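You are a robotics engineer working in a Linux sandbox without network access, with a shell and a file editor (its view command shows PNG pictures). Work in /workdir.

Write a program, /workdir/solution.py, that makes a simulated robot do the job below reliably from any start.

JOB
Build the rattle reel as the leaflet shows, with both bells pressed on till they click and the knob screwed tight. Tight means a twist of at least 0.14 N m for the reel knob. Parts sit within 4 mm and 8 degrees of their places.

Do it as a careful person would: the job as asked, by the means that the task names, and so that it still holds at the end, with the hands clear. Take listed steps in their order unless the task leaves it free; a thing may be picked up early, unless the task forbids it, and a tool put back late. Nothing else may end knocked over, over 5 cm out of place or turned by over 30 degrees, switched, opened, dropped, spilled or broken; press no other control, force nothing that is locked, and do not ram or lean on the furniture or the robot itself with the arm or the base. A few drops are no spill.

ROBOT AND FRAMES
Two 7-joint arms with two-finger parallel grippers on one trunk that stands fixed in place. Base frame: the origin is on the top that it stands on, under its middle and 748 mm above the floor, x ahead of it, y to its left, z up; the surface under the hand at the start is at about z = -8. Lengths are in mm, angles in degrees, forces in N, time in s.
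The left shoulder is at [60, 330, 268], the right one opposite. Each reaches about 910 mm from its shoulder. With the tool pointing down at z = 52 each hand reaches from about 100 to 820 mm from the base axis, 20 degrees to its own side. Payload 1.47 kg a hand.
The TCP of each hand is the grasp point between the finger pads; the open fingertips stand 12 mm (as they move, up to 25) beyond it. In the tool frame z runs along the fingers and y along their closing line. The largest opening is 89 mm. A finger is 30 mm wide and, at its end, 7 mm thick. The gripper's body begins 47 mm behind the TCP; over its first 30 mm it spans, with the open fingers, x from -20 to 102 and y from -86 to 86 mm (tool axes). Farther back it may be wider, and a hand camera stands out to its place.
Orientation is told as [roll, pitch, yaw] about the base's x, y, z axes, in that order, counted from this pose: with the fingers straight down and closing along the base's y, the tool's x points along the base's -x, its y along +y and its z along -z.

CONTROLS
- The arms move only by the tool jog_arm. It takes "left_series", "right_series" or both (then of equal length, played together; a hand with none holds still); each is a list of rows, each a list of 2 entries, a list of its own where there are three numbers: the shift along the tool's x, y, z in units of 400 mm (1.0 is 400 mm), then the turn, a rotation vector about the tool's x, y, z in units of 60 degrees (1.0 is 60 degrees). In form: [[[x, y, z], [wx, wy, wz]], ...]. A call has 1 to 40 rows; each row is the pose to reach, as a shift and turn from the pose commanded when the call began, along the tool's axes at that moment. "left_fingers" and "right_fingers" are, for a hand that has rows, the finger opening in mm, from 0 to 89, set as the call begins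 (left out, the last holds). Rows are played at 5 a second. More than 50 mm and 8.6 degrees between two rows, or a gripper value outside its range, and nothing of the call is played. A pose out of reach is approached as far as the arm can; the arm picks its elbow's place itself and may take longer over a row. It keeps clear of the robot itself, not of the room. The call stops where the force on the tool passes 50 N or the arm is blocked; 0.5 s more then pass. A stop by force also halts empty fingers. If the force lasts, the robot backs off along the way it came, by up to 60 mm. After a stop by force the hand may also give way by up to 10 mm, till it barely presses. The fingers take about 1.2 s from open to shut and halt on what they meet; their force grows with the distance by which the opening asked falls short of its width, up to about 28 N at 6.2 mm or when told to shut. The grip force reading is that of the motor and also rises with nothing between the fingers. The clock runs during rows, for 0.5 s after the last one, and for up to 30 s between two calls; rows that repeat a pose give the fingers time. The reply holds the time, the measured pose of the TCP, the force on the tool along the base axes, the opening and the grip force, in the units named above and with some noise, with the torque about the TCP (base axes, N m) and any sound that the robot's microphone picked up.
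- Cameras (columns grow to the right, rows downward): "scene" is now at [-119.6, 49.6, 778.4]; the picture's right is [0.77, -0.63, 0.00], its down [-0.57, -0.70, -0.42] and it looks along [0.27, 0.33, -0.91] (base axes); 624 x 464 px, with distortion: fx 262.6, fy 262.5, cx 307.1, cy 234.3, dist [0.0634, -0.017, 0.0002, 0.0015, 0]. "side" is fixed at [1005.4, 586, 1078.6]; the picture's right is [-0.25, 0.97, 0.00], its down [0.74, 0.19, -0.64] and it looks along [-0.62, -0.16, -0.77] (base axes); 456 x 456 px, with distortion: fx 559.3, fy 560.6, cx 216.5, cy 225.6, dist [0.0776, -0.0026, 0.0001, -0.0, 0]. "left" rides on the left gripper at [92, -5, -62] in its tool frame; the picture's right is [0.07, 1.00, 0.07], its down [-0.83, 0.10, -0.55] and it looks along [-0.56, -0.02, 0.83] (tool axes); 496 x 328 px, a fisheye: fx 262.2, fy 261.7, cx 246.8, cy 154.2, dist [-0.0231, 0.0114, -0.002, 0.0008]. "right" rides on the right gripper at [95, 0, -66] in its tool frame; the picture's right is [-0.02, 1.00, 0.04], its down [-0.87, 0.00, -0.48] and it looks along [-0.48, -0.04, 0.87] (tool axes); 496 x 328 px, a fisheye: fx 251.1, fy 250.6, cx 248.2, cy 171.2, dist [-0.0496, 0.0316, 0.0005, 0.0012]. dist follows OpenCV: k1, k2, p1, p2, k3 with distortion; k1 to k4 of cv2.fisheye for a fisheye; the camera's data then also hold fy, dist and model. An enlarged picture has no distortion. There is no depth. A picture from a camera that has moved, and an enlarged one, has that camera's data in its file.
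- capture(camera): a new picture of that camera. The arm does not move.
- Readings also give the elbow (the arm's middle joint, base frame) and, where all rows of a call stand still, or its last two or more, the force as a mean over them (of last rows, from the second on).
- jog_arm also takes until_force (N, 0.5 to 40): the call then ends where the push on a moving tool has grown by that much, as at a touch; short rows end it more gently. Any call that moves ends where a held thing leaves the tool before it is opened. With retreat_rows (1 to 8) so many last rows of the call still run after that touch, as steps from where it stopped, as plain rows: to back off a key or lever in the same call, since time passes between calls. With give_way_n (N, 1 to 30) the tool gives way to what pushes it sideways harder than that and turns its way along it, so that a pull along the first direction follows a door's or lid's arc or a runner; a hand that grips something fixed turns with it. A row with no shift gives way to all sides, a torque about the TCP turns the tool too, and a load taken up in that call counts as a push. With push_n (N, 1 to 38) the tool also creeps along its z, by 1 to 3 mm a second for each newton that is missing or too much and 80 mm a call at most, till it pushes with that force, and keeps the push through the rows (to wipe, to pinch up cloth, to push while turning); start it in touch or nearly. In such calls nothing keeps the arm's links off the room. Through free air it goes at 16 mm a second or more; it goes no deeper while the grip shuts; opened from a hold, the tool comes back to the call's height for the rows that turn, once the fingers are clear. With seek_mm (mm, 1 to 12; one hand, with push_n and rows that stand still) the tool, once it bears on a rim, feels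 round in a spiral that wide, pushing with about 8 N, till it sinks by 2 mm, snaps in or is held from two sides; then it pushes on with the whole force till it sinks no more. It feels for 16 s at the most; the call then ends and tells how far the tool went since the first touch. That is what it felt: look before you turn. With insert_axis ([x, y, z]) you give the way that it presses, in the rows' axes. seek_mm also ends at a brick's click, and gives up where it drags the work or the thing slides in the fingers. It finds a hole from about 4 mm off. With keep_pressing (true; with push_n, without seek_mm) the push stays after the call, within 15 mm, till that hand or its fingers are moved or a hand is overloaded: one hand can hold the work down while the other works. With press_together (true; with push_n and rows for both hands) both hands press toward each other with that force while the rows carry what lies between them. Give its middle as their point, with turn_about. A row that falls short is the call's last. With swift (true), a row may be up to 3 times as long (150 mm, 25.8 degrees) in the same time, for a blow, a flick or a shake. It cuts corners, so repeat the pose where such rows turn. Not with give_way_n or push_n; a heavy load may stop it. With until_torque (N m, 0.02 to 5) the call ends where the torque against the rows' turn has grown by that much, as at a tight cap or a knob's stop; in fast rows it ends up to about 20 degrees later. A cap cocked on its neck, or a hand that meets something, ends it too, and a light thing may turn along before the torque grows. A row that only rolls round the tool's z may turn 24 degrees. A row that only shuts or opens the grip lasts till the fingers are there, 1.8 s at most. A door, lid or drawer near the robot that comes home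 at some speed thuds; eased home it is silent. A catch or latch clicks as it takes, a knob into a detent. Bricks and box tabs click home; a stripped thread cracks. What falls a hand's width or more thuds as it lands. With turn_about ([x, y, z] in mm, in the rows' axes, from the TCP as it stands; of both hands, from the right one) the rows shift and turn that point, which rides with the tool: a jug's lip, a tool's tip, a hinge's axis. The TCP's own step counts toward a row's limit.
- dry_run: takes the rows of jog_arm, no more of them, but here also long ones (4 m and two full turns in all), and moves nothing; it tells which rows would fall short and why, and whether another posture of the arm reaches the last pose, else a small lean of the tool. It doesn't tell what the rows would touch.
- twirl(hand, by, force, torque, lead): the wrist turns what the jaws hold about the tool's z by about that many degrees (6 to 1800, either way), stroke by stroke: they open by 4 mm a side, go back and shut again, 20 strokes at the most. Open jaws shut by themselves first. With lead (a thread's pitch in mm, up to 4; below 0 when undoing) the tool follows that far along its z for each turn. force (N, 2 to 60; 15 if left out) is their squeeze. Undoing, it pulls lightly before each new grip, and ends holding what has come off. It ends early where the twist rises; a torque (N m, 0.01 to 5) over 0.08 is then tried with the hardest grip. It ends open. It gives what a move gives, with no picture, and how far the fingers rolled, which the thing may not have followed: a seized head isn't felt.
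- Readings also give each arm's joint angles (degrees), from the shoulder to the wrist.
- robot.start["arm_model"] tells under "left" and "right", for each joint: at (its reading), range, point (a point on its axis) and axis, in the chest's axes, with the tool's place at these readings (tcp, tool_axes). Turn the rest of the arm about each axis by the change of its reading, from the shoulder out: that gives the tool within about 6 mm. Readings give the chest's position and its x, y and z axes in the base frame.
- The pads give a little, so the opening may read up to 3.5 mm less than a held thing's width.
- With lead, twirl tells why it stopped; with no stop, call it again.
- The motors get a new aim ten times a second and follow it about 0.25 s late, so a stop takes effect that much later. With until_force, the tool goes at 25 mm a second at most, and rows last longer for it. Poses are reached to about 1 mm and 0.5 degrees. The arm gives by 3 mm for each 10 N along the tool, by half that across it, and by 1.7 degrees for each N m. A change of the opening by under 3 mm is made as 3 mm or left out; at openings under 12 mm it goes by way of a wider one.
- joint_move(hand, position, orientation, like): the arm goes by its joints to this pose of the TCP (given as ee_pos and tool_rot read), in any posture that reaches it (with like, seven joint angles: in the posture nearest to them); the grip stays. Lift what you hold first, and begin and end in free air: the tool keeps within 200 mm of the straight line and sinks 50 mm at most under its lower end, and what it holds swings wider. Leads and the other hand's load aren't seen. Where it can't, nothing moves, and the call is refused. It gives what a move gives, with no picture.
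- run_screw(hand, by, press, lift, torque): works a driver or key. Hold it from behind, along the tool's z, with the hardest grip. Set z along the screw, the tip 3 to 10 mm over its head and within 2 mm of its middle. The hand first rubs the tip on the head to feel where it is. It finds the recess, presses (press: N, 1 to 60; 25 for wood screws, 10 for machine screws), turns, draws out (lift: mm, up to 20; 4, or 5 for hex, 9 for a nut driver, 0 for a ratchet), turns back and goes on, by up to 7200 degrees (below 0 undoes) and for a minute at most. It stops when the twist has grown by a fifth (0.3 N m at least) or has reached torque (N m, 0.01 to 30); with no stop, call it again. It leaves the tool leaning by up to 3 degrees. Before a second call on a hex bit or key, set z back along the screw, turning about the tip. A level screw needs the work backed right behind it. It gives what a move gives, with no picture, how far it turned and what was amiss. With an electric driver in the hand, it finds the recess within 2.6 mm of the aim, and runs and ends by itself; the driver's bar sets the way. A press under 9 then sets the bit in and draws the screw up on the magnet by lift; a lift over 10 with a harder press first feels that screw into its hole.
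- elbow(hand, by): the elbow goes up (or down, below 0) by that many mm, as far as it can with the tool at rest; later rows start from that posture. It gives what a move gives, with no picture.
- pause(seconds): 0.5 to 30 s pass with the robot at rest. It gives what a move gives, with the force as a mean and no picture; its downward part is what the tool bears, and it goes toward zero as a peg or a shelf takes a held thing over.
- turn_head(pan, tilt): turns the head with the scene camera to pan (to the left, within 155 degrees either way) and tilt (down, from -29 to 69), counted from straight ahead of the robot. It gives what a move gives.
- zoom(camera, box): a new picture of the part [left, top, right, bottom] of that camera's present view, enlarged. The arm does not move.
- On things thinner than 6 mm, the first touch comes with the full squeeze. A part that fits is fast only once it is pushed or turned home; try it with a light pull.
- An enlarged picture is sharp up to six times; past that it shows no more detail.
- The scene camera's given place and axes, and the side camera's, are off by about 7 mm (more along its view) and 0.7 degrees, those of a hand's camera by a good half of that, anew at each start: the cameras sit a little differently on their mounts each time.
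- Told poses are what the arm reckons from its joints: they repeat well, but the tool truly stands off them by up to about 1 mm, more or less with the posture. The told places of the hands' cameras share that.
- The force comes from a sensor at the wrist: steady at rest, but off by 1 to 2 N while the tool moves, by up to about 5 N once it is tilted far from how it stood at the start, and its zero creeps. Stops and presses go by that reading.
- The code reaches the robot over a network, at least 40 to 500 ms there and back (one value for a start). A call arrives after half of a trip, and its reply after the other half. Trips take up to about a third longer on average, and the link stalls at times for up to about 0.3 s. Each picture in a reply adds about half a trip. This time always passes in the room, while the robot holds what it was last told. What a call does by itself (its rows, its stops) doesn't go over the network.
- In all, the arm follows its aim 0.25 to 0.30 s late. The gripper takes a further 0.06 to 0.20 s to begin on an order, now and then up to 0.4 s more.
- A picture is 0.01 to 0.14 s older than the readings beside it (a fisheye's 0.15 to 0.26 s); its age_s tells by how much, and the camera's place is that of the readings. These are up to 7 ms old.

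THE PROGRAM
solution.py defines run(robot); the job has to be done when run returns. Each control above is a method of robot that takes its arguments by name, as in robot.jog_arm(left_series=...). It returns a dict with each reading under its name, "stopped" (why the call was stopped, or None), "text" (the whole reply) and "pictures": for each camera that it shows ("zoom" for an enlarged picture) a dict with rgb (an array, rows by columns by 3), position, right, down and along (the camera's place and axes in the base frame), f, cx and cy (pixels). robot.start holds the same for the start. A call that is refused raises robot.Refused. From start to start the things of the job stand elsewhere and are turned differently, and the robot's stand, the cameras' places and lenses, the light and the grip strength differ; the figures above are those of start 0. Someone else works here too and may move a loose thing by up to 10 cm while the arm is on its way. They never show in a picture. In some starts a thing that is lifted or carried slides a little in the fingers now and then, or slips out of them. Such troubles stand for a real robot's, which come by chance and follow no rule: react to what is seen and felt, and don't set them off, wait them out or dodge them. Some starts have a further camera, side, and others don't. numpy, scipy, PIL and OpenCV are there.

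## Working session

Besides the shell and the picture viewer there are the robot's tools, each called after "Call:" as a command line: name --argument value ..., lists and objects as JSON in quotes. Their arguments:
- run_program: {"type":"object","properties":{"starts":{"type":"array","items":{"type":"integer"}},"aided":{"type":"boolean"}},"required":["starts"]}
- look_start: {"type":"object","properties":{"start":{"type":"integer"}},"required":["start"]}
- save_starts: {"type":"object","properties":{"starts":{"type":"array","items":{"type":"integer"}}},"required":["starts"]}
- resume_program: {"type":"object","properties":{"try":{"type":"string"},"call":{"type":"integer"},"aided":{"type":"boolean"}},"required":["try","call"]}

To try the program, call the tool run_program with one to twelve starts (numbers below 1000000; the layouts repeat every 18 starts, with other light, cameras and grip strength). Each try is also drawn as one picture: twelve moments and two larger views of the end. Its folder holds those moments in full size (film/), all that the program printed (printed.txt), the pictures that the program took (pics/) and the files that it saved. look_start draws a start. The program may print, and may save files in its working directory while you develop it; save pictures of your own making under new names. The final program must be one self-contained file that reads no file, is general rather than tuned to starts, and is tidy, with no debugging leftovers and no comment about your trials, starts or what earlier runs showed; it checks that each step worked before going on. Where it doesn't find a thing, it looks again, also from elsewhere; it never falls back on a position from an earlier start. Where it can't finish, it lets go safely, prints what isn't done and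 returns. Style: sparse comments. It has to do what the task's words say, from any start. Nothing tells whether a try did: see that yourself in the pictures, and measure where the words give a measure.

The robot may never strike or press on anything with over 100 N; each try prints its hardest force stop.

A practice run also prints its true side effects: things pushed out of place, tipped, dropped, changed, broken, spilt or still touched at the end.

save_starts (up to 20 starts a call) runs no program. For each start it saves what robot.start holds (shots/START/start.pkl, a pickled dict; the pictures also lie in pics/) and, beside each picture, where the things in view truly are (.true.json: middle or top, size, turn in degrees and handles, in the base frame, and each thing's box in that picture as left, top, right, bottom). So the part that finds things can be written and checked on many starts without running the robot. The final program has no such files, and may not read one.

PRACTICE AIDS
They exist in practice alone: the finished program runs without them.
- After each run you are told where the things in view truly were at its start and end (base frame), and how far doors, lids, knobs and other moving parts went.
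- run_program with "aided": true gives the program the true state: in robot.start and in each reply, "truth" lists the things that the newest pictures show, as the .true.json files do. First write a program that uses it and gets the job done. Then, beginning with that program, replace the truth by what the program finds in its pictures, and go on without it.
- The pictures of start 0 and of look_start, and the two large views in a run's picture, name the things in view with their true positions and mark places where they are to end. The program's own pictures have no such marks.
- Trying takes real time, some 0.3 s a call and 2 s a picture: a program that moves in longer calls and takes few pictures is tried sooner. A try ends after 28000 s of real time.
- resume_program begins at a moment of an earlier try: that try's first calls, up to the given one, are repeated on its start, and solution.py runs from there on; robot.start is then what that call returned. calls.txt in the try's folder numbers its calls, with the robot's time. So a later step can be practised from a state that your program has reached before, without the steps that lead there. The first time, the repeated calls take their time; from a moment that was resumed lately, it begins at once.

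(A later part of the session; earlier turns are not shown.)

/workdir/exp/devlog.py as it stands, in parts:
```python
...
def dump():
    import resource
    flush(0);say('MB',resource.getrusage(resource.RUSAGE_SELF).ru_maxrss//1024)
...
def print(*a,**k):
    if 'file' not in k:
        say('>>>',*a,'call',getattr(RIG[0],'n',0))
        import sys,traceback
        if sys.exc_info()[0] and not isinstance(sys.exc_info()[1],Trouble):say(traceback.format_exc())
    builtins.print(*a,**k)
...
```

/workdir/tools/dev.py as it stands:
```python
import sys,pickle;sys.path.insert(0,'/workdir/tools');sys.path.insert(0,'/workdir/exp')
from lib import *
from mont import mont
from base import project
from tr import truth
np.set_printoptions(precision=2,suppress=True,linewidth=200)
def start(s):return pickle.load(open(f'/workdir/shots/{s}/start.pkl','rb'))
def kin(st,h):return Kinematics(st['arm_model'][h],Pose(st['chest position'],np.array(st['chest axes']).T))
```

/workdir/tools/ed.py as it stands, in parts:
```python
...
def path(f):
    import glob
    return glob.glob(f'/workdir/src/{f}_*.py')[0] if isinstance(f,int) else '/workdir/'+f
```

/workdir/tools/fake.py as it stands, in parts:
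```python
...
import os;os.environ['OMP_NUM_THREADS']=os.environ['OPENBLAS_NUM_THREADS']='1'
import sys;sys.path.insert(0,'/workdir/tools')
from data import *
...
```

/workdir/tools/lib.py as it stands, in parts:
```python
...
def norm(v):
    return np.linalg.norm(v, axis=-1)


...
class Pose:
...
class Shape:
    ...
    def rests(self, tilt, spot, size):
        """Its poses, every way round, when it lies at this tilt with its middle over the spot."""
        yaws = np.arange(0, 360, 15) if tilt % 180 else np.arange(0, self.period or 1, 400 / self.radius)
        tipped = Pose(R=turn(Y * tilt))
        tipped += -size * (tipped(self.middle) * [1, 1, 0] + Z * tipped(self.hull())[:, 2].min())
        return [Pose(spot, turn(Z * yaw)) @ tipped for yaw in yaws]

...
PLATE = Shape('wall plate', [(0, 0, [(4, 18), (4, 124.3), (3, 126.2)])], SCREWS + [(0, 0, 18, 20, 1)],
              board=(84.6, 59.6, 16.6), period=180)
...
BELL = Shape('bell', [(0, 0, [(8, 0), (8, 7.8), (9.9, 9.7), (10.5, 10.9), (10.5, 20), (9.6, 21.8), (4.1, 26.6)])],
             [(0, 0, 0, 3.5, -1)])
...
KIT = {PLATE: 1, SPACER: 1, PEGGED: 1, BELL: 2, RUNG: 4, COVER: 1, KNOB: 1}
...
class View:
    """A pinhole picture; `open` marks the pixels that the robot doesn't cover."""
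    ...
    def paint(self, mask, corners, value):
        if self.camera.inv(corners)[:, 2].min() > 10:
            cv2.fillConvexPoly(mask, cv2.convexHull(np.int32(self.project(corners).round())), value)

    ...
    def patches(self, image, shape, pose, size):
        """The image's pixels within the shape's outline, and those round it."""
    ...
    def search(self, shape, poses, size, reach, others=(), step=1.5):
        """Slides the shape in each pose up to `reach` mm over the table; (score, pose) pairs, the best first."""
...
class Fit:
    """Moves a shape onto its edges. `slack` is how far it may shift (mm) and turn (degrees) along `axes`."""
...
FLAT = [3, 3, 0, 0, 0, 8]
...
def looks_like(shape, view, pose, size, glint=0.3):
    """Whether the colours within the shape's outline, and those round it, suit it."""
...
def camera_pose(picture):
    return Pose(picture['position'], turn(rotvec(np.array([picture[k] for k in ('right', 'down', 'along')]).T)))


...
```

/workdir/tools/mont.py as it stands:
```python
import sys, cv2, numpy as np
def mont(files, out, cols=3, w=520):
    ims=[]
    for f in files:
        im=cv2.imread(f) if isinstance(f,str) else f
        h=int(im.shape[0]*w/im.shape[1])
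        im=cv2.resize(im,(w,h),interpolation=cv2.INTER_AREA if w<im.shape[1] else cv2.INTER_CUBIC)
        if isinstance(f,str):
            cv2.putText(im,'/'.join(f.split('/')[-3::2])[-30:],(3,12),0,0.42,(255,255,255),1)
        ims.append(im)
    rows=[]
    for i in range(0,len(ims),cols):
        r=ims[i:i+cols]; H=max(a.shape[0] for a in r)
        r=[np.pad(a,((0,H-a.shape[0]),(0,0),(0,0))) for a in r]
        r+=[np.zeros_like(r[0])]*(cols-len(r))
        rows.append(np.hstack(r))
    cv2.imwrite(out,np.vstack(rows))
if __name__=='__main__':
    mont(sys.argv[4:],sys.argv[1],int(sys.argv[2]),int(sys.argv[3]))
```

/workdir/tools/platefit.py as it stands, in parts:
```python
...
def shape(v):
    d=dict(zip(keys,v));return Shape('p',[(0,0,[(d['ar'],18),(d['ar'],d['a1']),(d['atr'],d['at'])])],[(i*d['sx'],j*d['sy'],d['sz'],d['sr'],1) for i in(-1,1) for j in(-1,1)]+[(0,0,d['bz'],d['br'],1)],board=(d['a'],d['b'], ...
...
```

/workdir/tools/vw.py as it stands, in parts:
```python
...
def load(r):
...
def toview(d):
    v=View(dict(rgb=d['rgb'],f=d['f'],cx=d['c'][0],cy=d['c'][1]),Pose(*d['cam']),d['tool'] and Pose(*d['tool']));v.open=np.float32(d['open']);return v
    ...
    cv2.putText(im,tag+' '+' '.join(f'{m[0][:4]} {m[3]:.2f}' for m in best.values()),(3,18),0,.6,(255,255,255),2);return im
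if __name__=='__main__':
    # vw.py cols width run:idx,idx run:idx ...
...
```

View /workdir/runs/055_start274/film.png

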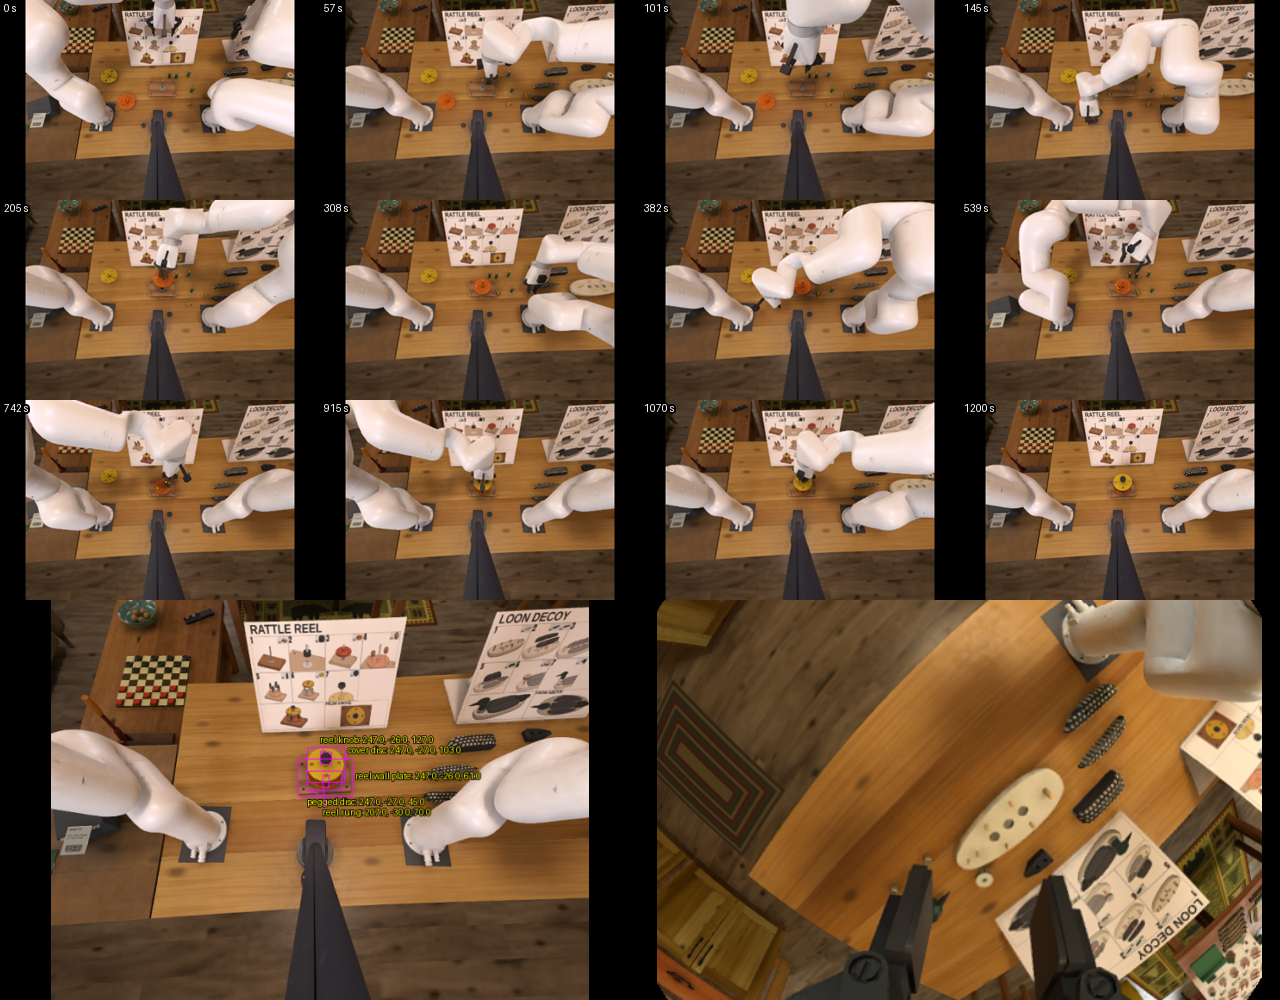

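Call:
run_program --starts '[278,279,280,281,282,283,284,285]'

```text
start 278: the program ran to its end; ended at 1519 s after 482 calls; force stops 0; side effects: none; picture: runs/056_start278/film.png
truly, at the start (base frame, mm): reel wall plate middle [259.0, -40.0, 57.0], turned -147.0 degrees; axle spacer middle [263.0, -143.0, 4.0], turned -15.0 degrees; pegged disc middle [115.0, 135.0, 11.0], turned 122.0 degrees; reel rung middle [206.0, -194.0, 26.0], turned 83.0 degrees; reel rung middle [395.0, -166.0, 26.0], turned 49.0 degrees; reel rung middle [392.0, -58.0, 26.0], turned 27.0 degrees; reel rung middle [362.0, -214.0, 26.0], turned 100.0 degrees; cover disc middle [327.0, 204.0, 9.0], turned -44.0 degrees; sleigh bell middle [327.0, 332.0, 7.0], turned 44.0 degrees; sleigh bell middle [419.0, -1.0, 7.0], turned -41.0 degrees; reel knob middle [487.0, -155.0, 7.0], turned 160.0 degrees; reel leaflet middle [591.0, 92.0, 125.0], turned -96.0 degrees; decoy wing middle [308.0, -378.0, 10.0], turned -101.0 degrees; decoy back middle [436.0, -438.0, 21.0], turned -134.0 degrees; decoy wing middle [208.0, -360.0, 10.0], turned -95.0 degrees
truly, at the end (base frame, mm): reel wall plate middle [270.0, 22.0, 57.0], turned -146.0 degrees; axle spacer middle [270.0, 22.0, 21.0], turned -11.0 degrees; pegged disc middle [270.0, 22.0, 42.0], turned 35.0 degrees; reel rung middle [206.0, -194.0, 26.0], turned 83.0 degrees; reel rung middle [395.0, -166.0, 26.0], turned 49.0 degrees; reel rung middle [392.0, -58.0, 26.0], turned 27.0 degrees; reel rung middle [362.0, -214.0, 26.0], turned 100.0 degrees; cover disc middle [327.0, 204.0, 9.0], turned -44.0 degrees; sleigh bell middle [327.0, 332.0, 7.0], turned 44.0 degrees; sleigh bell middle [419.0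, -1.0, 7.0], turned -41.0 degrees; reel knob middle [487.0, -155.0, 7.0], turned 160.0 degrees
truly, parts that move: mailer right lid wing turns from 90 (shut) to 0 (open) degrees: 0 at the start, 0 to 0 on the way, 0 at the end; mailer right inner wall turns from 90 (shut) to 0 (open) degrees: -0 at the start, -0 to -0 on the way, -0 at the end; mailer right wall top turns from 90 (shut) to 0 (open) degrees: -0 at the start, -0 to -0 on the way, -0 at the end; mailer right outer wall turns from 90 (shut) to 0 (open) degrees: -0 at the start, -0 to -0 on the way, -0 at the end; lever nutcracker lever turns from 0 (shut) to 75 (open) degrees: 0 at the start, 0 to 0 on the way, 0 at the end
Setback: the plate is not where it was
Setback: the pegged disc lies otherwise than it seemed
Setback: the bell is not where it seemed to be
Setback: the bell is not where it seemed to be
Setback: the bell is not where it seemed to be
Setback: the bell is not where it seemed to be
Setback: the bell is not where it seemed to be
Setback: the bell is not where it seemed to be
Setback: the bell is not where it seemed to be
Setback: the bell is not where it seemed to be
Setback: the bell is not where it seemed to be
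Setback: no bell is to be seen
Setback: the bell is not where it seemed to be
Setback: the bell is not where it seemed to be
Setback: the bell is not where it seemed to be
Setback: the bell is not where it seemed to be
Setback: the bell is not where it seemed to be
Setback: the bell is not where it seemed to be
Setback: the bell is not where it seemed to be
Setback: the bell is not where it seemed to be
Setback: no hand gets at the bell
Not done: bell, rung, cover disc, knob

start 279: the program ran to its end; ended at 861 s after 496 calls; force stops 0; side effects: none; picture: runs/056_start279/film.png
truly, at the start (base frame, mm): reel wall plate middle [280.0, 254.0, 54.0], turned 172.0 degrees; axle spacer middle [282.0, 114.0, -1.0], turned 154.0 degrees; pegged disc middle [348.0, 595.0, 7.0], turned 109.0 degrees; reel rung middle [198.0, -4.0, 22.0], turned 41.0 degrees; reel rung middle [412.0, 207.0, 22.0], turned 59.0 degrees; reel rung middle [255.0, 58.0, 22.0], turned 159.0 degrees; reel rung middle [351.0, 339.0, 22.0], turned 37.0 degrees; cover disc middle [248.0, 425.0, 5.0], turned -61.0 degrees; sleigh bell middle [191.0, 93.0, 3.0], turned 174.0 degrees; sleigh bell middle [286.0, 27.0, 3.0], turned -15.0 degrees; reel knob middle [457.0, 260.0, 3.0], turned -85.0 degrees; reel leaflet middle [605.0, 213.0, 133.0], turned -97.0 degrees; decoy wing middle [298.0, -191.0, 4.0], turned -90.0 degrees; decoy back middle [358.0, -257.0, 16.0], turned -95.0 degrees; decoy wing middle [181.0, -212.0, 4.0], turned -59.0 degrees
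truly, at the end (base frame, mm): reel wall plate middle [286.0, 258.0, 54.0], turned 178.0 degrees; axle spacer middle [287.0, 259.0, 17.0], turned -161.0 degrees; pegged disc middle [286.0, 259.0, 39.0], turned -3.0 degrees; reel rung middle [284.0, 220.0, 63.0], turned 50.0 degrees; reel rung middle [289.0, 298.0, 63.0], turned -155.0 degrees; reel rung middle [326.0, 256.0, 63.0], turned -10.0 degrees; reel rung middle [248.0, 261.0, 63.0], turned -56.0 degrees; cover disc middle [286.0, 259.0, 95.0], turned -3.0 degrees; sleigh bell middle [262.0, 237.0, 47.0], turned -144.0 degrees; sleigh bell middle [311.0, 280.0, 47.0], turned -136.0 degrees; reel knob middle [286.0, 258.0, 119.0], turned 153.0 degrees
The reel is built: both bells clicked and the knob is tight.

start 280: the program ran to its end; ended at 904 s after 526 calls; force stops 0; side effects: none; picture: runs/056_start280/film.png
truly, at the start (base frame, mm): reel wall plate middle [306.0, 114.0, 50.0], turned -163.0 degrees; axle spacer middle [237.0, -205.0, -3.0], turned 126.0 degrees; pegged disc middle [437.0, 379.0, 5.0], turned 72.0 degrees; reel rung middle [314.0, -139.0, 19.0], turned 85.0 degrees; reel rung middle [326.0, -2.0, 19.0], turned -142.0 degrees; reel rung middle [389.0, -58.0, 19.0], turned -46.0 degrees; reel rung middle [105.0, -203.0, 19.0], turned -107.0 degrees; cover disc middle [212.0, 273.0, 3.0], turned 116.0 degrees; sleigh bell middle [439.0, 117.0, 0.0], turned 120.0 degrees; sleigh bell middle [364.0, -224.0, 0.0], turned 102.0 degrees; reel knob middle [186.0, -92.0, 0.0], turned -164.0 degrees; reel leaflet middle [592.0, 13.0, 131.0], turned -82.0 degrees; decoy wing middle [392.0, -333.0, 3.0], turned -133.0 degrees; decoy back middle [461.0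, -433.0, 12.0], turned -85.0 degrees
truly, at the end (base frame, mm): reel wall plate middle [307.0, 114.0, 50.0], turned -159.0 degrees; axle spacer middle [306.0, 114.0, 14.0], turned -168.0 degrees; pegged disc middle [307.0, 114.0, 35.0], turned 21.0 degrees; reel rung middle [294.0, 149.0, 59.0], turned 121.0 degrees; reel rung middle [342.0, 127.0, 59.0], turned -61.0 degrees; reel rung middle [321.0, 78.0, 59.0], turned -27.0 degrees; reel rung middle [271.0, 101.0, 59.0], turned 125.0 degrees; cover disc middle [307.0, 114.0, 90.0], turned 20.0 degrees; sleigh bell middle [320.0, 142.0, 43.0], turned 42.0 degrees; sleigh bell middle [294.0, 85.0, 43.0], turned 2.0 degrees; reel knob middle [307.0, 114.0, 113.0], turned -6.0 degrees
The reel is built: both bells clicked and the knob is tight.

start 281: the program ran to its end; ended at 1536 s after 697 calls; force stops 0; side effects: none; picture: runs/056_start281/film.png
truly, at the start (base frame, mm): reel wall plate middle [231.0, 280.0, 52.0], turned -90.0 degrees; axle spacer middle [273.0, 425.0, -2.0], turned 84.0 degrees; pegged disc middle [456.0, 629.0, 6.0], turned 11.0 degrees; reel rung middle [151.0, 414.0, 21.0], turned 167.0 degrees; reel rung middle [393.0, 216.0, 21.0], turned -171.0 degrees; reel rung middle [87.0, 137.0, 21.0], turned 75.0 degrees; reel rung middle [71.0, 223.0, 21.0], turned -50.0 degrees; cover disc middle [118.0, 658.0, 4.0], turned -171.0 degrees; sleigh bell middle [366.0, 295.0, 2.0], turned -127.0 degrees; sleigh bell middle [334.0, 456.0, 2.0], turned -92.0 degrees; reel knob middle [184.0, 451.0, 2.0], turned 87.0 degrees; decoy back middle [413.0, -58.0, 16.0], turned -107.0 degrees; decoy wing middle [318.0, -7.0, 4.0], turned -103.0 degrees; decoy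 wing middle [217.0, -46.0, 4.0], turned -95.0 degrees; reel leaflet middle [573.0, 281.0, 117.0], turned -82.0 degrees
truly, at the end (base frame, mm): reel wall plate middle [256.0, 189.0, 52.0], turned -89.0 degrees; axle spacer middle [257.0, 189.0, 16.0], turned 39.0 degrees; pegged disc middle [256.0, 188.0, 37.0], turned -86.0 degrees; reel rung middle [258.0, 150.0, 61.0], turned -128.0 degrees; reel rung middle [294.0, 191.0, 61.0], turned -138.0 degrees; reel rung middle [217.0, 186.0, 61.0], turned 48.0 degrees; reel rung middle [253.0, 227.0, 61.0], turned 75.0 degrees; cover disc middle [256.0, 189.0, 93.0], turned -87.0 degrees; sleigh bell middle [280.0, 167.0, 45.0], turned -6.0 degrees; sleigh bell middle [232.0, 209.0, 45.0], turned 156.0 degrees; reel knob middle [256.0, 189.0, 116.0], turned 62.0 degrees
Setback: the plate is not where it was
Setback: the bell is not where it seemed to be
Setback: no hand gets at the bell
Setback: no hand gets at the bell
Setback: no hand gets at the bell
Setback: no hand gets at the bell
The reel is built: both bells clicked and the knob is tight.

start 282: the program ran to its end; ended at 1002 s after 550 calls; force stops 0; side effects: none; picture: runs/056_start282/film.png
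truly, at the start (base frame, mm): reel wall plate middle [226.0, -36.0, 53.0], turned -39.0 degrees; axle spacer middle [428.0, -126.0, -2.0], turned 75.0 degrees; pegged disc middle [211.0, 251.0, 6.0], turned 65.0 degrees; reel rung middle [454.0, -203.0, 21.0], turned 17.0 degrees; reel rung middle [251.0, -329.0, 21.0], turned 54.0 degrees; reel rung middle [482.0, -258.0, 21.0], turned -117.0 degrees; reel rung middle [146.0, -225.0, 21.0], turned -5.0 degrees; cover disc middle [473.0, 273.0, 4.0], turned -165.0 degrees; sleigh bell middle [390.0, -111.0, 1.0], turned -132.0 degrees; sleigh bell middle [364.0, -30.0, 1.0], turned -49.0 degrees; reel knob middle [272.0, 95.0, 1.0], turned -66.0 degrees; decoy wing middle [349.0, -398.0, 3.0], turned -78.0 degrees; decoy back middle [464.0, -506.0, 14.0], turned -130.0 degrees; decoy wing middle [279.0, -486.0, 3.0], turned -92.0 degrees; reel leaflet middle [615.0, -44.0, 122.0], turned -87.0 degrees; decoy tail middle [460.0, -689.0, 3.0], turned -141.0 degrees
truly, at the end (base frame, mm): reel wall plate middle [228.0, -33.0, 53.0], turned -36.0 degrees; axle spacer middle [229.0, -33.0, 16.0], turned 150.0 degrees; pegged disc middle [229.0, -33.0, 38.0], turned 144.0 degrees; reel rung middle [261.0, -57.0, 62.0], turned -2.0 degrees; reel rung middle [205.0, -66.0, 62.0], turned 3.0 degrees; reel rung middle [251.0, -1.0, 62.0], turned 102.0 degrees; reel rung middle [196.0, -11.0, 62.0], turned -131.0 degrees; cover disc middle [228.0, -33.0, 95.0], turned 54.0 degrees; sleigh bell middle [196.0, -39.0, 46.0], turned 137.0 degrees; sleigh bell middle [261.0, -28.0, 46.0], turned 51.0 degrees; reel knob middle [228.0, -33.0, 119.0], turned 170.0 degrees
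The reel is built: both bells clicked and the knob is tight.

start 283: the program ran to its end; ended at 961 s after 527 calls; force stops 0; side effects: none; picture: runs/056_start283/film.png
truly, at the start (base frame, mm): reel wall plate middle [292.0, -4.0, 60.0], turned -90.0 degrees; axle spacer middle [149.0, -7.0, 6.0], turned 44.0 degrees; pegged disc middle [87.0, 188.0, 14.0], turned -174.0 degrees; reel rung middle [304.0, -270.0, 29.0], turned -86.0 degrees; reel rung middle [70.0, -101.0, 29.0], turned 163.0 degrees; reel rung middle [260.0, -165.0, 29.0], turned -53.0 degrees; reel rung middle [134.0, -212.0, 29.0], turned 109.0 degrees; cover disc middle [395.0, 220.0, 12.0], turned 44.0 degrees; sleigh bell middle [200.0, -110.0, 10.0], turned -60.0 degrees; sleigh bell middle [328.0, -111.0, 10.0], turned -171.0 degrees; reel knob middle [388.0, -67.0, 9.0], turned 16.0 degrees; decoy back middle [475.0, -513.0, 24.0], turned -64.0 degrees; reel leaflet middle [561.0, -93.0, 138.0], turned -77.0 degrees; decoy wing middle [365.0, -454.0, 12.0], turned -81.0 degrees; decoy wing middle [253.0, -436.0, 12.0], turned -63.0 degrees; decoy tail middle [488.0, -676.0, 11.0], turned -62.0 degrees
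truly, at the end (base frame, mm): reel wall plate middle [297.0, -12.0, 60.0], turned -85.0 degrees; axle spacer middle [297.0, -13.0, 24.0], turned 45.0 degrees; pegged disc middle [297.0, -13.0, 44.0], turned -87.0 degrees; reel rung middle [295.0, 25.0, 68.0], turned -141.0 degrees; reel rung middle [259.0, -14.0, 68.0], turned -31.0 degrees; reel rung middle [335.0, -10.0, 68.0], turned -110.0 degrees; reel rung middle [299.0, -51.0, 68.0], turned 96.0 degrees; cover disc middle [297.0, -12.0, 100.0], turned -87.0 degrees; sleigh bell middle [320.0, -34.0, 53.0], turned 30.0 degrees; sleigh bell middle [273.0, 9.0, 52.0], turned -27.0 degrees; reel knob middle [297.0, -12.0, 123.0], turned 10.0 degrees
Setback: the hand stopped short of the bell
The reel is built: both bells clicked and the knob is tight.

start 284: the program ran to its end; ended at 998 s after 571 calls; force stops 0; side effects: none; picture: runs/056_start284/film.png
truly, at the start (base frame, mm): reel wall plate middle [344.0, -52.0, 49.0], turned -173.0 degrees; axle spacer middle [132.0, -45.0, -3.0], turned -86.0 degrees; pegged disc middle [225.0, 282.0, 4.0], turned -126.0 degrees; reel rung middle [214.0, 156.0, 18.0], turned 131.0 degrees; reel rung middle [344.0, -164.0, 18.0], turned 88.0 degrees; reel rung middle [230.0, 44.0, 18.0], turned 21.0 degrees; reel rung middle [187.0, -18.0, 18.0], turned -98.0 degrees; cover disc middle [388.0, 282.0, 2.0], turned -142.0 degrees; sleigh bell middle [228.0, 108.0, 0.0], turned -103.0 degrees; sleigh bell middle [237.0, -143.0, 0.0], turned -155.0 degrees; reel knob middle [172.0, 28.0, 0.0], turned -144.0 degrees; reel leaflet middle [581.0, 60.0, 120.0], turned -86.0 degrees; decoy wing middle [360.0, -367.0, 1.0], turned -119.0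 degrees; decoy wing middle [256.0, -371.0, 1.0], turned -136.0 degrees
truly, at the end (base frame, mm): reel wall plate middle [345.0, -50.0, 49.0], turned -167.0 degrees; axle spacer middle [346.0, -50.0, 13.0], turned -84.0 degrees; pegged disc middle [345.0, -50.0, 34.0], turned -167.0 degrees; reel rung middle [354.0, -86.0, 58.0], turned 23.0 degrees; reel rung middle [308.0, -58.0, 58.0], turned 145.0 degrees; reel rung middle [382.0, -42.0, 58.0], turned 34.0 degrees; reel rung middle [337.0, -13.0, 58.0], turned -71.0 degrees; cover disc middle [345.0, -50.0, 89.0], turned 102.0 degrees; sleigh bell middle [362.0, -23.0, 42.0], turned 38.0 degrees; sleigh bell middle [329.0, -76.0, 42.0], turned 123.0 degrees; reel knob middle [345.0, -50.0, 111.0], turned -113.0 degrees
The reel is built: both bells clicked and the knob is tight.

start 285: the program ran to its end; ended at 1121 s after 550 calls; force stops 0; side effects: none; picture: runs/056_start285/film.png
truly, at the start (base frame, mm): reel wall plate middle [248.0, -8.0, 53.0], turned -89.0 degrees; axle spacer middle [343.0, 40.0, 0.0], turned 132.0 degrees; pegged disc middle [95.0, 200.0, 7.0], turned -28.0 degrees; reel rung middle [443.0, -183.0, 22.0], turned 56.0 degrees; reel rung middle [430.0, -108.0, 22.0], turned -36.0 degrees; reel rung middle [122.0, -62.0, 22.0], turned -19.0 degrees; reel rung middle [382.0, -10.0, 22.0], turned 118.0 degrees; cover disc middle [386.0, 248.0, 5.0], turned -21.0 degrees; sleigh bell middle [292.0, 101.0, 3.0], turned -36.0 degrees; sleigh bell middle [167.0, -179.0, 3.0], turned 64.0 degrees; reel knob middle [393.0, 75.0, 3.0], turned 164.0 degrees; reel leaflet middle [588.0, -80.0, 127.0], turned -91.0 degrees
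truly, at the end (base frame, mm): reel wall plate middle [248.0, -3.0, 53.0], turned -84.0 degrees; axle spacer middle [248.0, -3.0, 17.0], turned 141.0 degrees; pegged disc middle [249.0, -2.0, 38.0], turned -85.0 degrees; reel rung middle [286.0, 2.0, 62.0], turned 61.0 degrees; reel rung middle [252.0, -39.0, 62.0], turned -30.0 degrees; reel rung middle [211.0, -5.0, 62.0], turned 46.0 degrees; reel rung middle [245.0, 36.0, 62.0], turned 99.0 degrees; cover disc middle [249.0, -2.0, 93.0], turned 96.0 degrees; sleigh bell middle [224.0, 18.0, 46.0], turned -43.0 degrees; sleigh bell middle [273.0, -22.0, 46.0], turned -46.0 degrees; reel knob middle [248.0, -3.0, 116.0], turned 27.0 degrees
Setback: the pegged disc lies otherwise than it seemed
The reel is built: both bells clicked and the knob is tight.
```

```bash
cd /workdir; sed -n 1,175p runs/056_start278/calls.txt | awk '{printf "%s:%s:%s ", $1,$2,substr($4,1,3)}'; echo; tail -n +30 tools/replay.py; ls runs/056_start278/pics/*zoom.png | head -48 | xargs python tools/mont.py /tmp/a.png 8 220
```

```text
1:2.1:jog 2:4.0:jog 3:7.0:joi 4:9.9:joi 5:13.1:joi 6:16.2:joi 7:16.4:zoo 8:16.6:zoo 9:16.9:zoo 10:17.1:zoo 11:17.4:zoo 12:40.0:joi 13:42.5:joi 14:42.7:zoo 15:44.3:joi 16:44.5:zoo 17:48.0:joi 18:48.2:zoo 19:51.9:joi 20:52.0:zoo 21:55.4:joi 22:58.4:joi 23:58.5:zoo 24:62.1:joi 25:62.3:zoo 26:65.2:joi 27:65.4:zoo 28:67.2:joi 29:69.3:jog 30:70.4:jog 31:72.8:jog 32:73.9:jog 33:79.6:jog 34:81.3:jog 35:83.0:jog 36:84.9:joi 37:85.0:zoo 38:85.2:zoo 39:98.9:joi 40:102.1:joi 41:103.4:jog 42:103.6:zoo 43:105.2:jog 44:109.9:jog 45:111.0:jog 46:112.5:jog 47:112.6:zoo 48:114.5:jog 49:116.5:joi 50:116.7:zoo 51:117.0:zoo 52:118.2:jog 53:120.4:joi 54:120.6:zoo 55:121.8:jog 56:126.2:jog 57:128.9:jog 58:130.2:jog 59:131.9:jog 60:134.6:joi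 61:134.8:zoo 62:140.5:joi 63:141.4:jog 64:141.6:zoo 65:143.1:jog 66:147.8:jog 67:148.9:jog 68:150.0:jog 69:151.0:jog 70:152.2:jog 71:153.4:jog 72:153.6:zoo 73:155.5:jog 74:157.1:joi 75:157.2:zoo 76:157.5:zoo 77:159.5:jog 78:160.6:jog 79:161.9:jog 80:163.0:jog 81:164.1:jog 82:165.2:jog 83:166.3:jog 84:168.6:jog 85:174.1:jog 86:177.6:jog 87:178.9:jog 88:182.4:jog 89:184.3:jog 90:184.4:zoo 91:185.7:jog 92:188.3:joi 93:189.5:joi 94:190.4:jog 95:190.6:zoo 96:195.1:joi 97:196.4:joi 98:197.3:jog 99:197.5:zoo 100:200.6:jog 101:205.2:jog 102:206.3:jog 103:207.4:jog 104:208.5:jog 105:210.0:jog 106:210.1:zoo 107:212.8:jog 108:213.9:joi 109:215.9:joi 110:216.1:zoo 111:217.2:zoo 112:220.1:jog 113:221.2:jog 114:222.5:jog 115:223.6:jog 116:224.7:jog 117:226.9:jog 118:231.8:jog 119:235.1:jog 120:236.5:jog 121:239.8:jog 122:242.5:jog 123:242.6:zoo 124:244.4:jog 125:247.9:joi 126:248.1:zoo 127:250.8:joi 128:250.9:zoo 129:251.2:zoo 130:259.1:joi 131:259.3:zoo 132:262.1:joi 133:262.2:zoo 134:262.5:zoo 135:269.3:joi 136:269.5:zoo 137:283.7:joi 138:283.8:zoo 139:298.4:joi 140:298.5:zoo 141:312.0:joi 142:313.2:joi 143:313.4:zoo 144:313.6:zoo 145:320.6:joi 146:320.7:zoo 147:321.0:zoo 148:330.5:joi 149:333.2:joi 150:333.3:zoo 151:333.6:zoo 152:342.2:joi 153:342.4:zoo 154:345.2:joi 155:345.5:zoo 156:345.7:zoo 157:353.3:joi 158:353.4:zoo 159:356.5:joi 160:356.6:zoo 161:356.8:zoo 162:366.3:joi 163:366.4:zoo 164:380.8:joi 165:383.1:joi 166:383.3:zoo 167:397.4:joi 168:397.5:zoo 169:412.4:joi 170:412.5:zoo 171:415.8:joi 172:415.9:zoo 173:416.2:zoo 174:425.6:joi 175:425.7:zoo 
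def fp(s,*a,**k):
    f=_fp(s,*a,**k);print('      plate %.2f'%f.score,f.size,f.pose.p,round(f.pose.tilt,1));return f
Sight.find_plate=fp
Sight.feel=lambda s,h,t:float(sys.argv[3])
job=Job(R());job.free_hands();job.sight.survey()
for _ in range(int(sys.argv[4])):
    job.advance(SPACER);print(job.room.size,job.room.table,[h.mount(h.camera.p)-h.camera.p for h in job.rig.hands])
```

View /tmp/a.png

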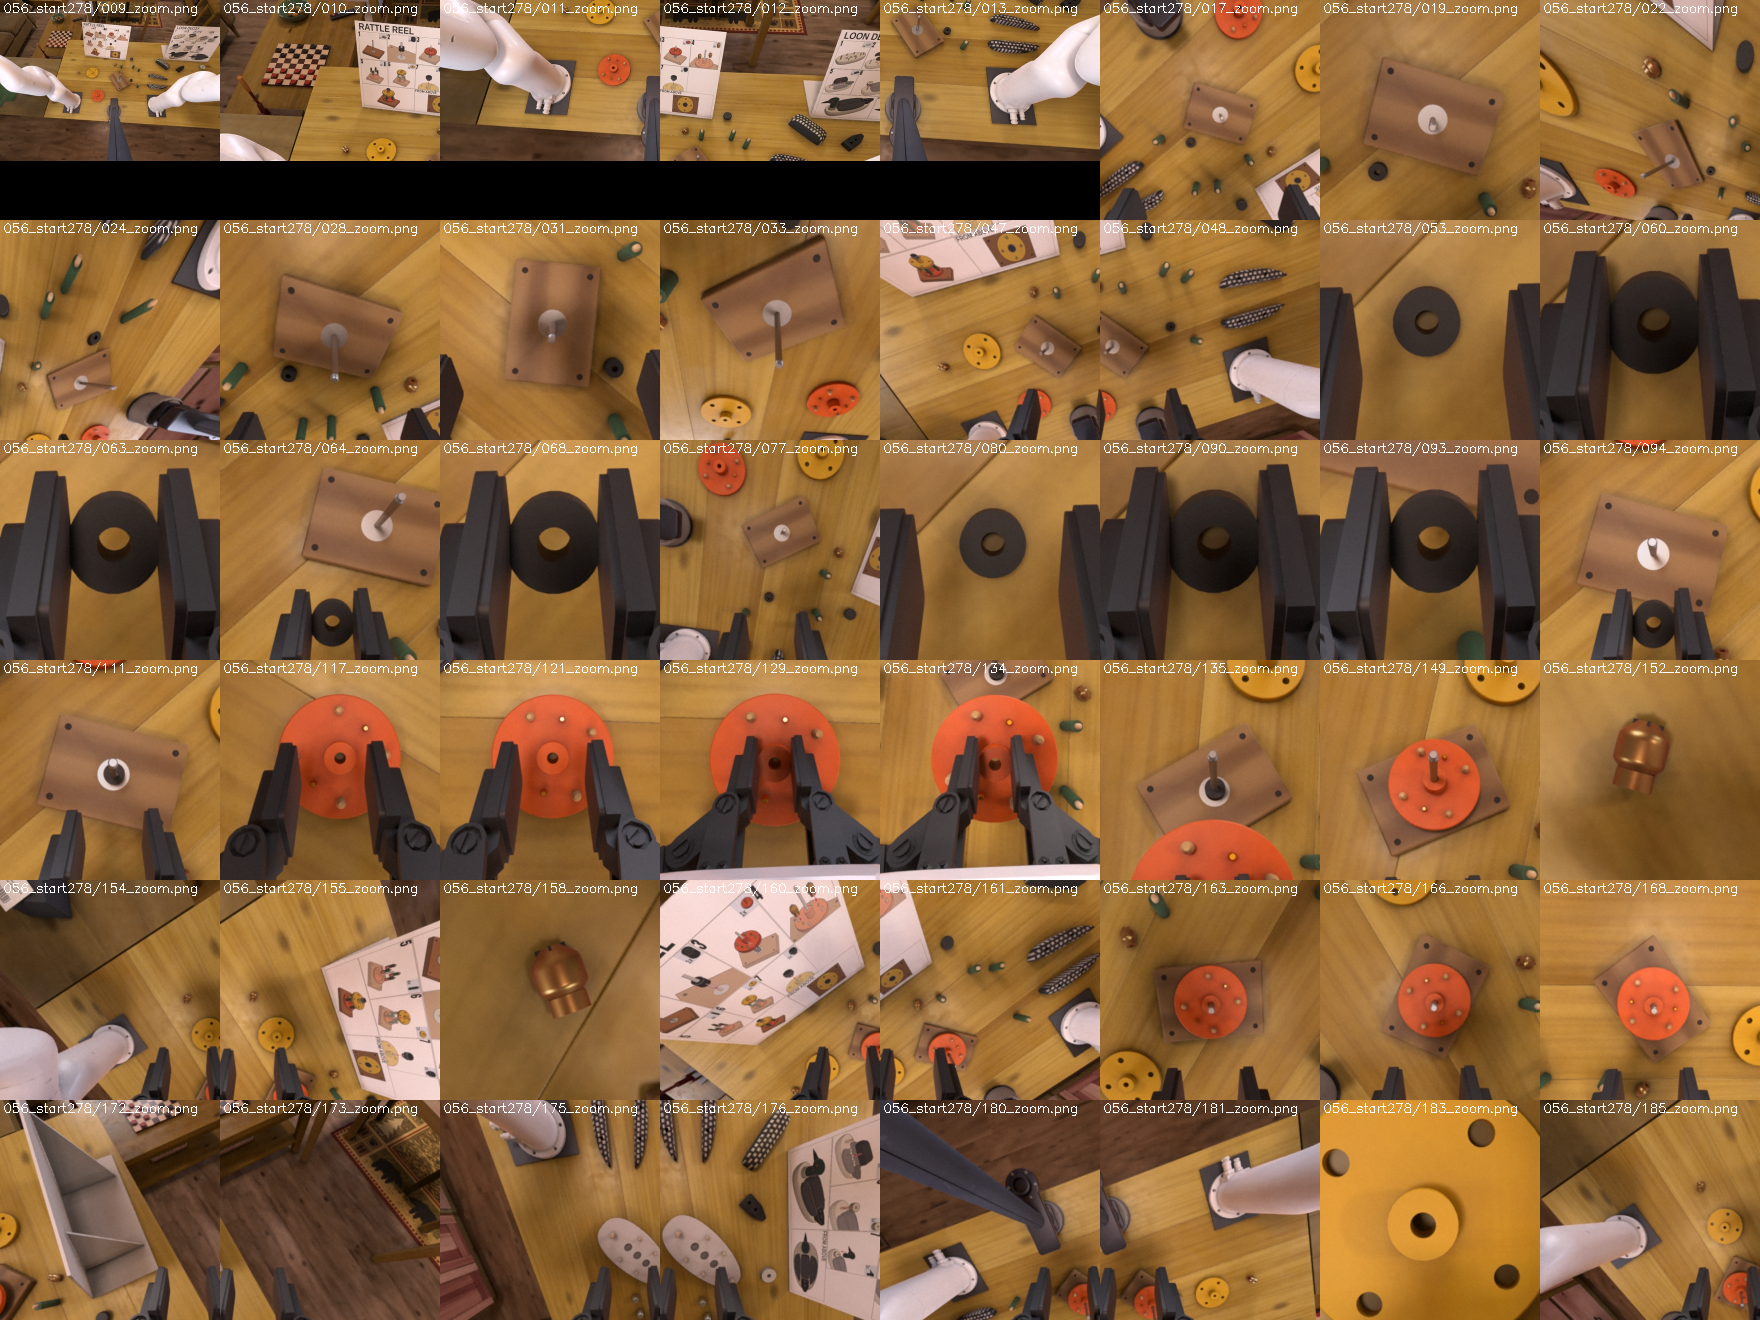

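Call:
save_starts --starts '[278,281]'

```text
shots/278: start.pkl, pics/000_scene.true.json, pics/000_right.true.json, pics/000_left.true.json, pics/000_side.true.json
shots/281: start.pkl, pics/000_scene.true.json, pics/000_right.true.json, pics/000_left.true.json, pics/000_side.true.json
```

```bash
cd /workdir && cat src/30_vision.py | sed -n 1,160p; cat > /tmp/q.py <<'E'
import sys,json;sys.path.insert(0,'/workdir/tools')
from lib import *
from PIL import Image
np.set_printoptions(precision=2,suppress=True,linewidth=200)
for n,c,yaw in (('152',(327,332,7),44),('158',(419,-1,7),-41)):
    f=f'/workdir/runs/056_start278/pics/{n}_zoom';d=json.load(open(f+'.json'));d['rgb']=np.array(Image.open(f+'.png').convert('RGB'))
    v=View(d,camera_pose(d));s=.96
    r=v.search(BELL,BELL.rests(94,np.array([*c[:2],-3.]),s),s,22,step=1)[:3]
    for _,p in r:
        F=Fit(BELL,v,p,s,FLAT,growth=.03);paint,ground=v.patches(v.rgb,BELL,F.pose,s)
        print(n,F.score,F.size,np.median(paint,0),np.median(ground,0),looks_like(BELL,v,F.pose,s),np.ptp(np.percentile(np.log(paint[:, 1] + 20), [8, 92])))
E
python /tmp/q.py
```

```text
# ---------------------------------------------------------------- fitting shapes to pictures

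OPPONENT = np.array([[0.33, 0.33, 0.33], [1.0, -1.0, 0.0], [0.4, 0.4, -0.8]], np.float32)


def sample(image, uv):
    flat = np.clip(uv.reshape(-1, 2), -9, 9999).astype(np.float32)
    padded = np.vstack([flat, np.zeros((1024 - len(flat) % 1024, 2), np.float32)]).reshape(-1, 1024, 2)
    out = cv2.remap(image, padded, None, cv2.INTER_LINEAR)
    return out.reshape((-1,) + image.shape[2:])[:len(flat)].reshape(uv.shape[:-1] + image.shape[2:])


def blur(image, sigma):
    return cv2.GaussianBlur(image, (0, 0), sigma)


class View:
    """A pinhole picture; `open` marks the pixels that the robot doesn't cover."""

    def __init__(self, picture, camera, tool=None):
        self.rgb = np.asarray(picture['rgb'], np.float32)
        self.camera, self.tool = camera, tool
        self.f, self.centre = picture['f'], np.array([picture['cx'], picture['cy']])
        self.colour = blur(self.rgb @ OPPONENT.T, 0.8)
        self.open = np.zeros(self.rgb.shape[:2], np.float32)
        self.open[3:-3, 3:-3] = 1
        self.grains = {}

    def project(self, P):
        q = self.camera.inv(P)
        return q[..., :2] / np.maximum(q[..., 2:], 1) * self.f + self.centre

    def pixels_per_mm(self, point):
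        return self.f / max(self.camera.inv(point)[2], 1)

    def paint(self, mask, corners, value):
        if self.camera.inv(corners)[:, 2].min() > 10:
            cv2.fillConvexPoly(mask, cv2.convexHull(np.int32(self.project(corners).round())), value)

    def cover(self, corners):
        self.paint(self.open, corners, 0)

    def shows(self, points):
        return (sample(self.open, self.project(points)) > 0.99).mean()

    def patches(self, image, shape, pose, size):
        """The image's pixels within the shape's outline, and those round it."""
        marks = np.zeros(self.open.shape, np.uint8)
        for spare, mark in ((14, 2), (5, 0), (-2, 1)):
            self.paint(marks, pose(shape.hull(spare) * size), mark)
        x, y, w, h = cv2.boundingRect(marks)
        window = np.s_[y:y + h, x:x + w]
        return [image[window][(marks[window] == mark) & (self.open[window] > 0)] for mark in (1, 2)]

    def grain(self, sigma):
        """Edge strength (0 to 1) times the cosine and sine of twice the edge's direction."""
        if sigma not in self.grains:
            colour = blur(self.colour, sigma / 2)
            gx, gy = (cv2.Sobel(colour, -1, *d) * sigma / 8 / np.sqrt(colour[..., :1] + 15) for d in ((1, 0), (0, 1)))
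            xx, yy, xy = (gx * gx).sum(2), (gy * gy).sum(2), (gx * gy).sum(2)
            self.grains[sigma] = blur(np.dstack([xx - yy, 2 * xy]) * (self.open / (xx + yy + 0.3 ** 2))[..., None], sigma / 2)
        return self.grains[sigma]

    def search(self, shape, poses, size, reach, others=(), step=1.5):
        """Slides the shape in each pose up to `reach` mm over the table; (score, pose) pairs, the best first."""
        shifts = grid(reach, step)
        grain = self.grain(max(1, round(step * self.pixels_per_mm(poses[0].p) * 0.8)))
        found = []
        for pose in poses:
            P, _, n = self.outline(shape, pose, size, 0.5, others)
            wanted = np.c_[n[:, 0] ** 2 - n[:, 1] ** 2, 2 * n[:, 0] * n[:, 1]]
            score = np.einsum('spk,pk->s', sample(grain, self.project(pose(P * size) + shifts[:, None])), wanted)
            found.append((score.max() / (len(P) + 5), pose + shifts[score.argmax()]))
        return sorted(found, key=lambda f: -f[0])

    def aslant(self, disc, spot, size, reach, others=()):
        """The best fit of a disc that is propped on something near the spot."""
        bare, slack = Shape(disc.name, disc.bodies[:1], disc.circles[:1]), [3, 3, 3, 6, 6, 8]
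        poses = [pose for tilt in (7, 14, 21, 28, 35) for pose in bare.rests(tilt, spot, size)]
        tries = self.search(bare, poses, size, reach, step=2)[:6]
        pose = max((Fit(bare, self, at, size, slack, 4, others=others) for _, at in tries), key=lambda fit: fit.score).pose
        _, pose = self.search(disc, [pose @ Pose(R=turn(Z * yaw)) for yaw in range(0, disc.period, 4)], size, 0)[0]
        return Fit(disc, self, pose, size, slack, others=others)

    def best_quarter(self, shape, pose, size, others=()):
        """Of the pose and its quarter turns, the one that accounts for the most edges."""
        poses = [pose @ Pose(R=turn(Z * yaw)) for yaw in range(0, shape.period or 360, 90)]
        evidence = [(Fit(shape, self, at, size, [0] * 6, 1, others=others).support - 0.2).sum() for at in poses]
        evidence[0] += 4
        return poses[np.argmax(evidence)]

    def outline(self, shape, pose, size, density=1.0, others=()):
        """Edge points in the shape's frame, their pixels and their normals in the picture."""
        P, T = shape.edges(pose.inv(self.camera.p) / size, density)
        for other, at in others:
            shown = ~other.hides(at.inv(pose(P * size)) / size, at.inv(self.camera.p) / size)
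            P, T = P[shown], T[shown]
        uv = self.project(pose(P * size))
        along = unit(self.project(pose((P + 0.1 * T) * size)) - uv)
        _, apart = np.unique((uv * density / self.pixels_per_mm(pose.p)).round() @ [1, 1e4], return_index=True)
        return P[apart], uv[apart], along[apart, ::-1] * [1, -1]

    def match(self, shape, pose, size, reach, others=()):
        """For each edge point the likeliest edge of the picture within `reach` pixels, and its weight."""
        P, uv, n = self.outline(shape, pose, size, others=others)
        keep = sample(self.open, uv) > 0.99
        P, uv, n = P[keep], uv[keep], n[keep]
        offsets = np.arange(-np.ceil(reach) - 2, np.ceil(reach) + 2.1, 0.5)
        across = uv[:, None] + n[:, None] * offsets[:, None]
        side = (n[:, ::-1] * [1, -1])[:, None]
        strips = [sample(self.colour, across + k * side) for k in (-1.5, 0, 1.5)]
        mean = sum(strips) / 3
        slope = norm(mean[:, 2:] - mean[:, :-2])
        skew = norm(strips[2] - strips[0])[:, 2:-2] / 3
        left, mid, right = slope[:, :-2], slope[:, 1:-1], slope[:, 2:]
        peak = (mid >= left) & (mid > right) & (skew < 0.55 * mid) & (sample(self.open, across[:, 2:-2]) > 0.99)
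        contrast = mid / np.sqrt(mean[:, 2:-2, 0] + 15)
        strength = peak * contrast ** 2 / (contrast ** 2 + 0.3 ** 2)
        where = offsets[2:-2] + 0.25 * (right - left) / np.maximum(2 * mid - left - right, 1e-6) * peak
        best = np.arange(len(P)), (strength * np.exp(-1.2 * (where / reach) ** 2)).argmax(1)
        return P, uv + n * where[best][:, None], n, strength[best]


class Fit:
    """Moves a shape onto its edges. `slack` is how far it may shift (mm) and turn (degrees) along `axes`."""

    def __init__(self, shape, view, pose, size, slack, reach=2.0, axes=np.eye(3), others=(), growth=0.0):
        slack = np.r_[slack, growth]
        middle = pose(shape.middle * size)

        def moved(x):
            x = x * slack
            return pose.turned(turn(axes @ x[3:6]), middle) + axes @ x[:3], size + x[6]

        def misses(x):
            at, grown = moved(x)
            return ((view.project(at(P * grown)) - uv) * normals).sum(1)

        x = np.zeros(7)
        scale = view.pixels_per_mm(middle)
        last = max(2.0, 0.5 * scale)
        for span in np.geomspace(max(1.25 * last, reach * scale), last, 5):
            P, uv, normals, strength = view.match(shape, *moved(x), span, others)
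            r = misses(x)
            J = np.stack([(misses(x + 1e-3 * e) - r) / 1e-3 for e in np.eye(7)], 1)
            for _ in range(4):
                w = strength / (1 + (r / (0.35 * span)) ** 2) ** 2 / (0.6 * span) ** 2
                step = -np.linalg.solve(J.T @ (J * w[:, None]) + np.eye(7), J.T @ (w * r) + x)
                x, r = x + step, r + J @ step
        self.shape, self.points, (self.pose, self.size) = shape, P, moved(x)
        self.stretch = abs(self.size - size)
        self.support = strength * np.exp(-(r / (0.75 * last)) ** 2)
        self.score = self.support.sum() / (len(r) + 10)


152 0.6567484637943606 0.943151342532736 [120.  72.  38.] [151. 108.  54.] False 0.6785483360290527
152 0.19460740993474082 0.9540361280857447 [122.  73.  39.] [157. 113.  57.] False 0.6221952438354492
152 0.21315403401351446 0.9525555498951248 [121.  73.  38.] [150. 107.  54.] False 0.6785483360290527
158 0.6755672402504638 0.9466638644037995 [112.  67.  34.] [134.  96.  50.] False 0.5615706443786621
158 0.2349161782861574 0.9596997762095677 [107.  64.  32.] [135.  96.  50.] False 0.582798957824707
158 0.24280271499283282 0.9509920694464369 [107.  64.  32.] [135.  96.  50.] False 0.5993280410766602
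```

```bash
cd /workdir; ls runs/*/views.pkl | wc -l; ls shots | wc -l; nproc; cat > /tmp/q.py <<'E'
import sys;sys.path.insert(0,'/workdir/tools')
from vw import *
import multiprocessing as mp
S={s.name:s for s in KIT}
def one(f):
    out=[];r=f.split('/')[-2]
    try:V=load(r)
    except Exception as e:return out
    for i,d in enumerate(V):
        if not d['marks'] or len(d['marks'][0])<7:continue
        try:v=toview(d)
        except Exception:continue
        over=d['rgb'].shape[0]>1000
        best={}
        for m in d['marks']:
            k=(m[0],tuple((m[4][:2]/40).round())) if over else (m[0],)
            if m[0] in S and (k not in best or m[3]>best[k][3]):best[k]=m
        for m in best.values():
            sh=S[m[0]];p=Pose(m[4],m[5])
            if sh is PLATE or p.p[2]>25:continue
            T=[t for t in d.get('truth') or[] if m[0].split()[0] in t['name']]
            c=p(sh.middle*m[6])
            ok=-1 if not d.get('truth') else int(any(norm(c[:2]-t['centre'][:2])<(25 if over else 6) for t in T))
            paint,ground=v.patches(v.rgb,sh,p,m[6])
            if min(len(paint),len(ground))<20:continue
            out.append((r,i,over,m[0],m[3],ok,np.median(paint,0)+8,np.median(ground,0)+8,np.ptp(np.percentile(np.log(paint[:,1]+20),[8,92])),p.tilt))
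    return out
if __name__=='__main__':
    with mp.Pool(4) as P:R=sum(P.map(one,sorted(glob.glob('/workdir/runs/*/views.pkl')),1),[])
    pickle.dump(R,open('/tmp/col.pkl','wb'));print(len(R))
E
time python /tmp/q.py
```

```text
90
21
2
Still running in the background as job /tmp/bash_jobs.1000/af1f4467ad18 (pid 21077).
```

```bash
ps aux --sort=-%cpu | head -8 | cut -c1-150; free -m; cat /tmp/bash_jobs.1000/af1f4467ad18/stderr | tail -5; du -shc /workdir/runs/*/views.pkl | sort -h | tail -5
```

```text
USER       PID %CPU %MEM    VSZ   RSS TTY      STAT START   TIME COMMAND
root         1  0.4  0.3  67540 14396 ?        S<Ll Jan04   5:56 /process_api --firecracker-init --addr 0.0.0.0:2024 --max-ws-buffer-size 32768 --bloc
root        51  0.3  0.0      0     0 ?        S    Jan04   4:33 [kswapd0]
               total        used        free      shared  buff/cache   available
Mem:            3984        3761         309          13          74         223
Swap:              0           0           0
69M	/workdir/runs/020_start44/views.pkl
71M	/workdir/runs/008_start2/views.pkl
71M	/workdir/runs/020_start50/views.pkl
82M	/workdir/runs/022_start44/views.pkl
1.4G	total
```

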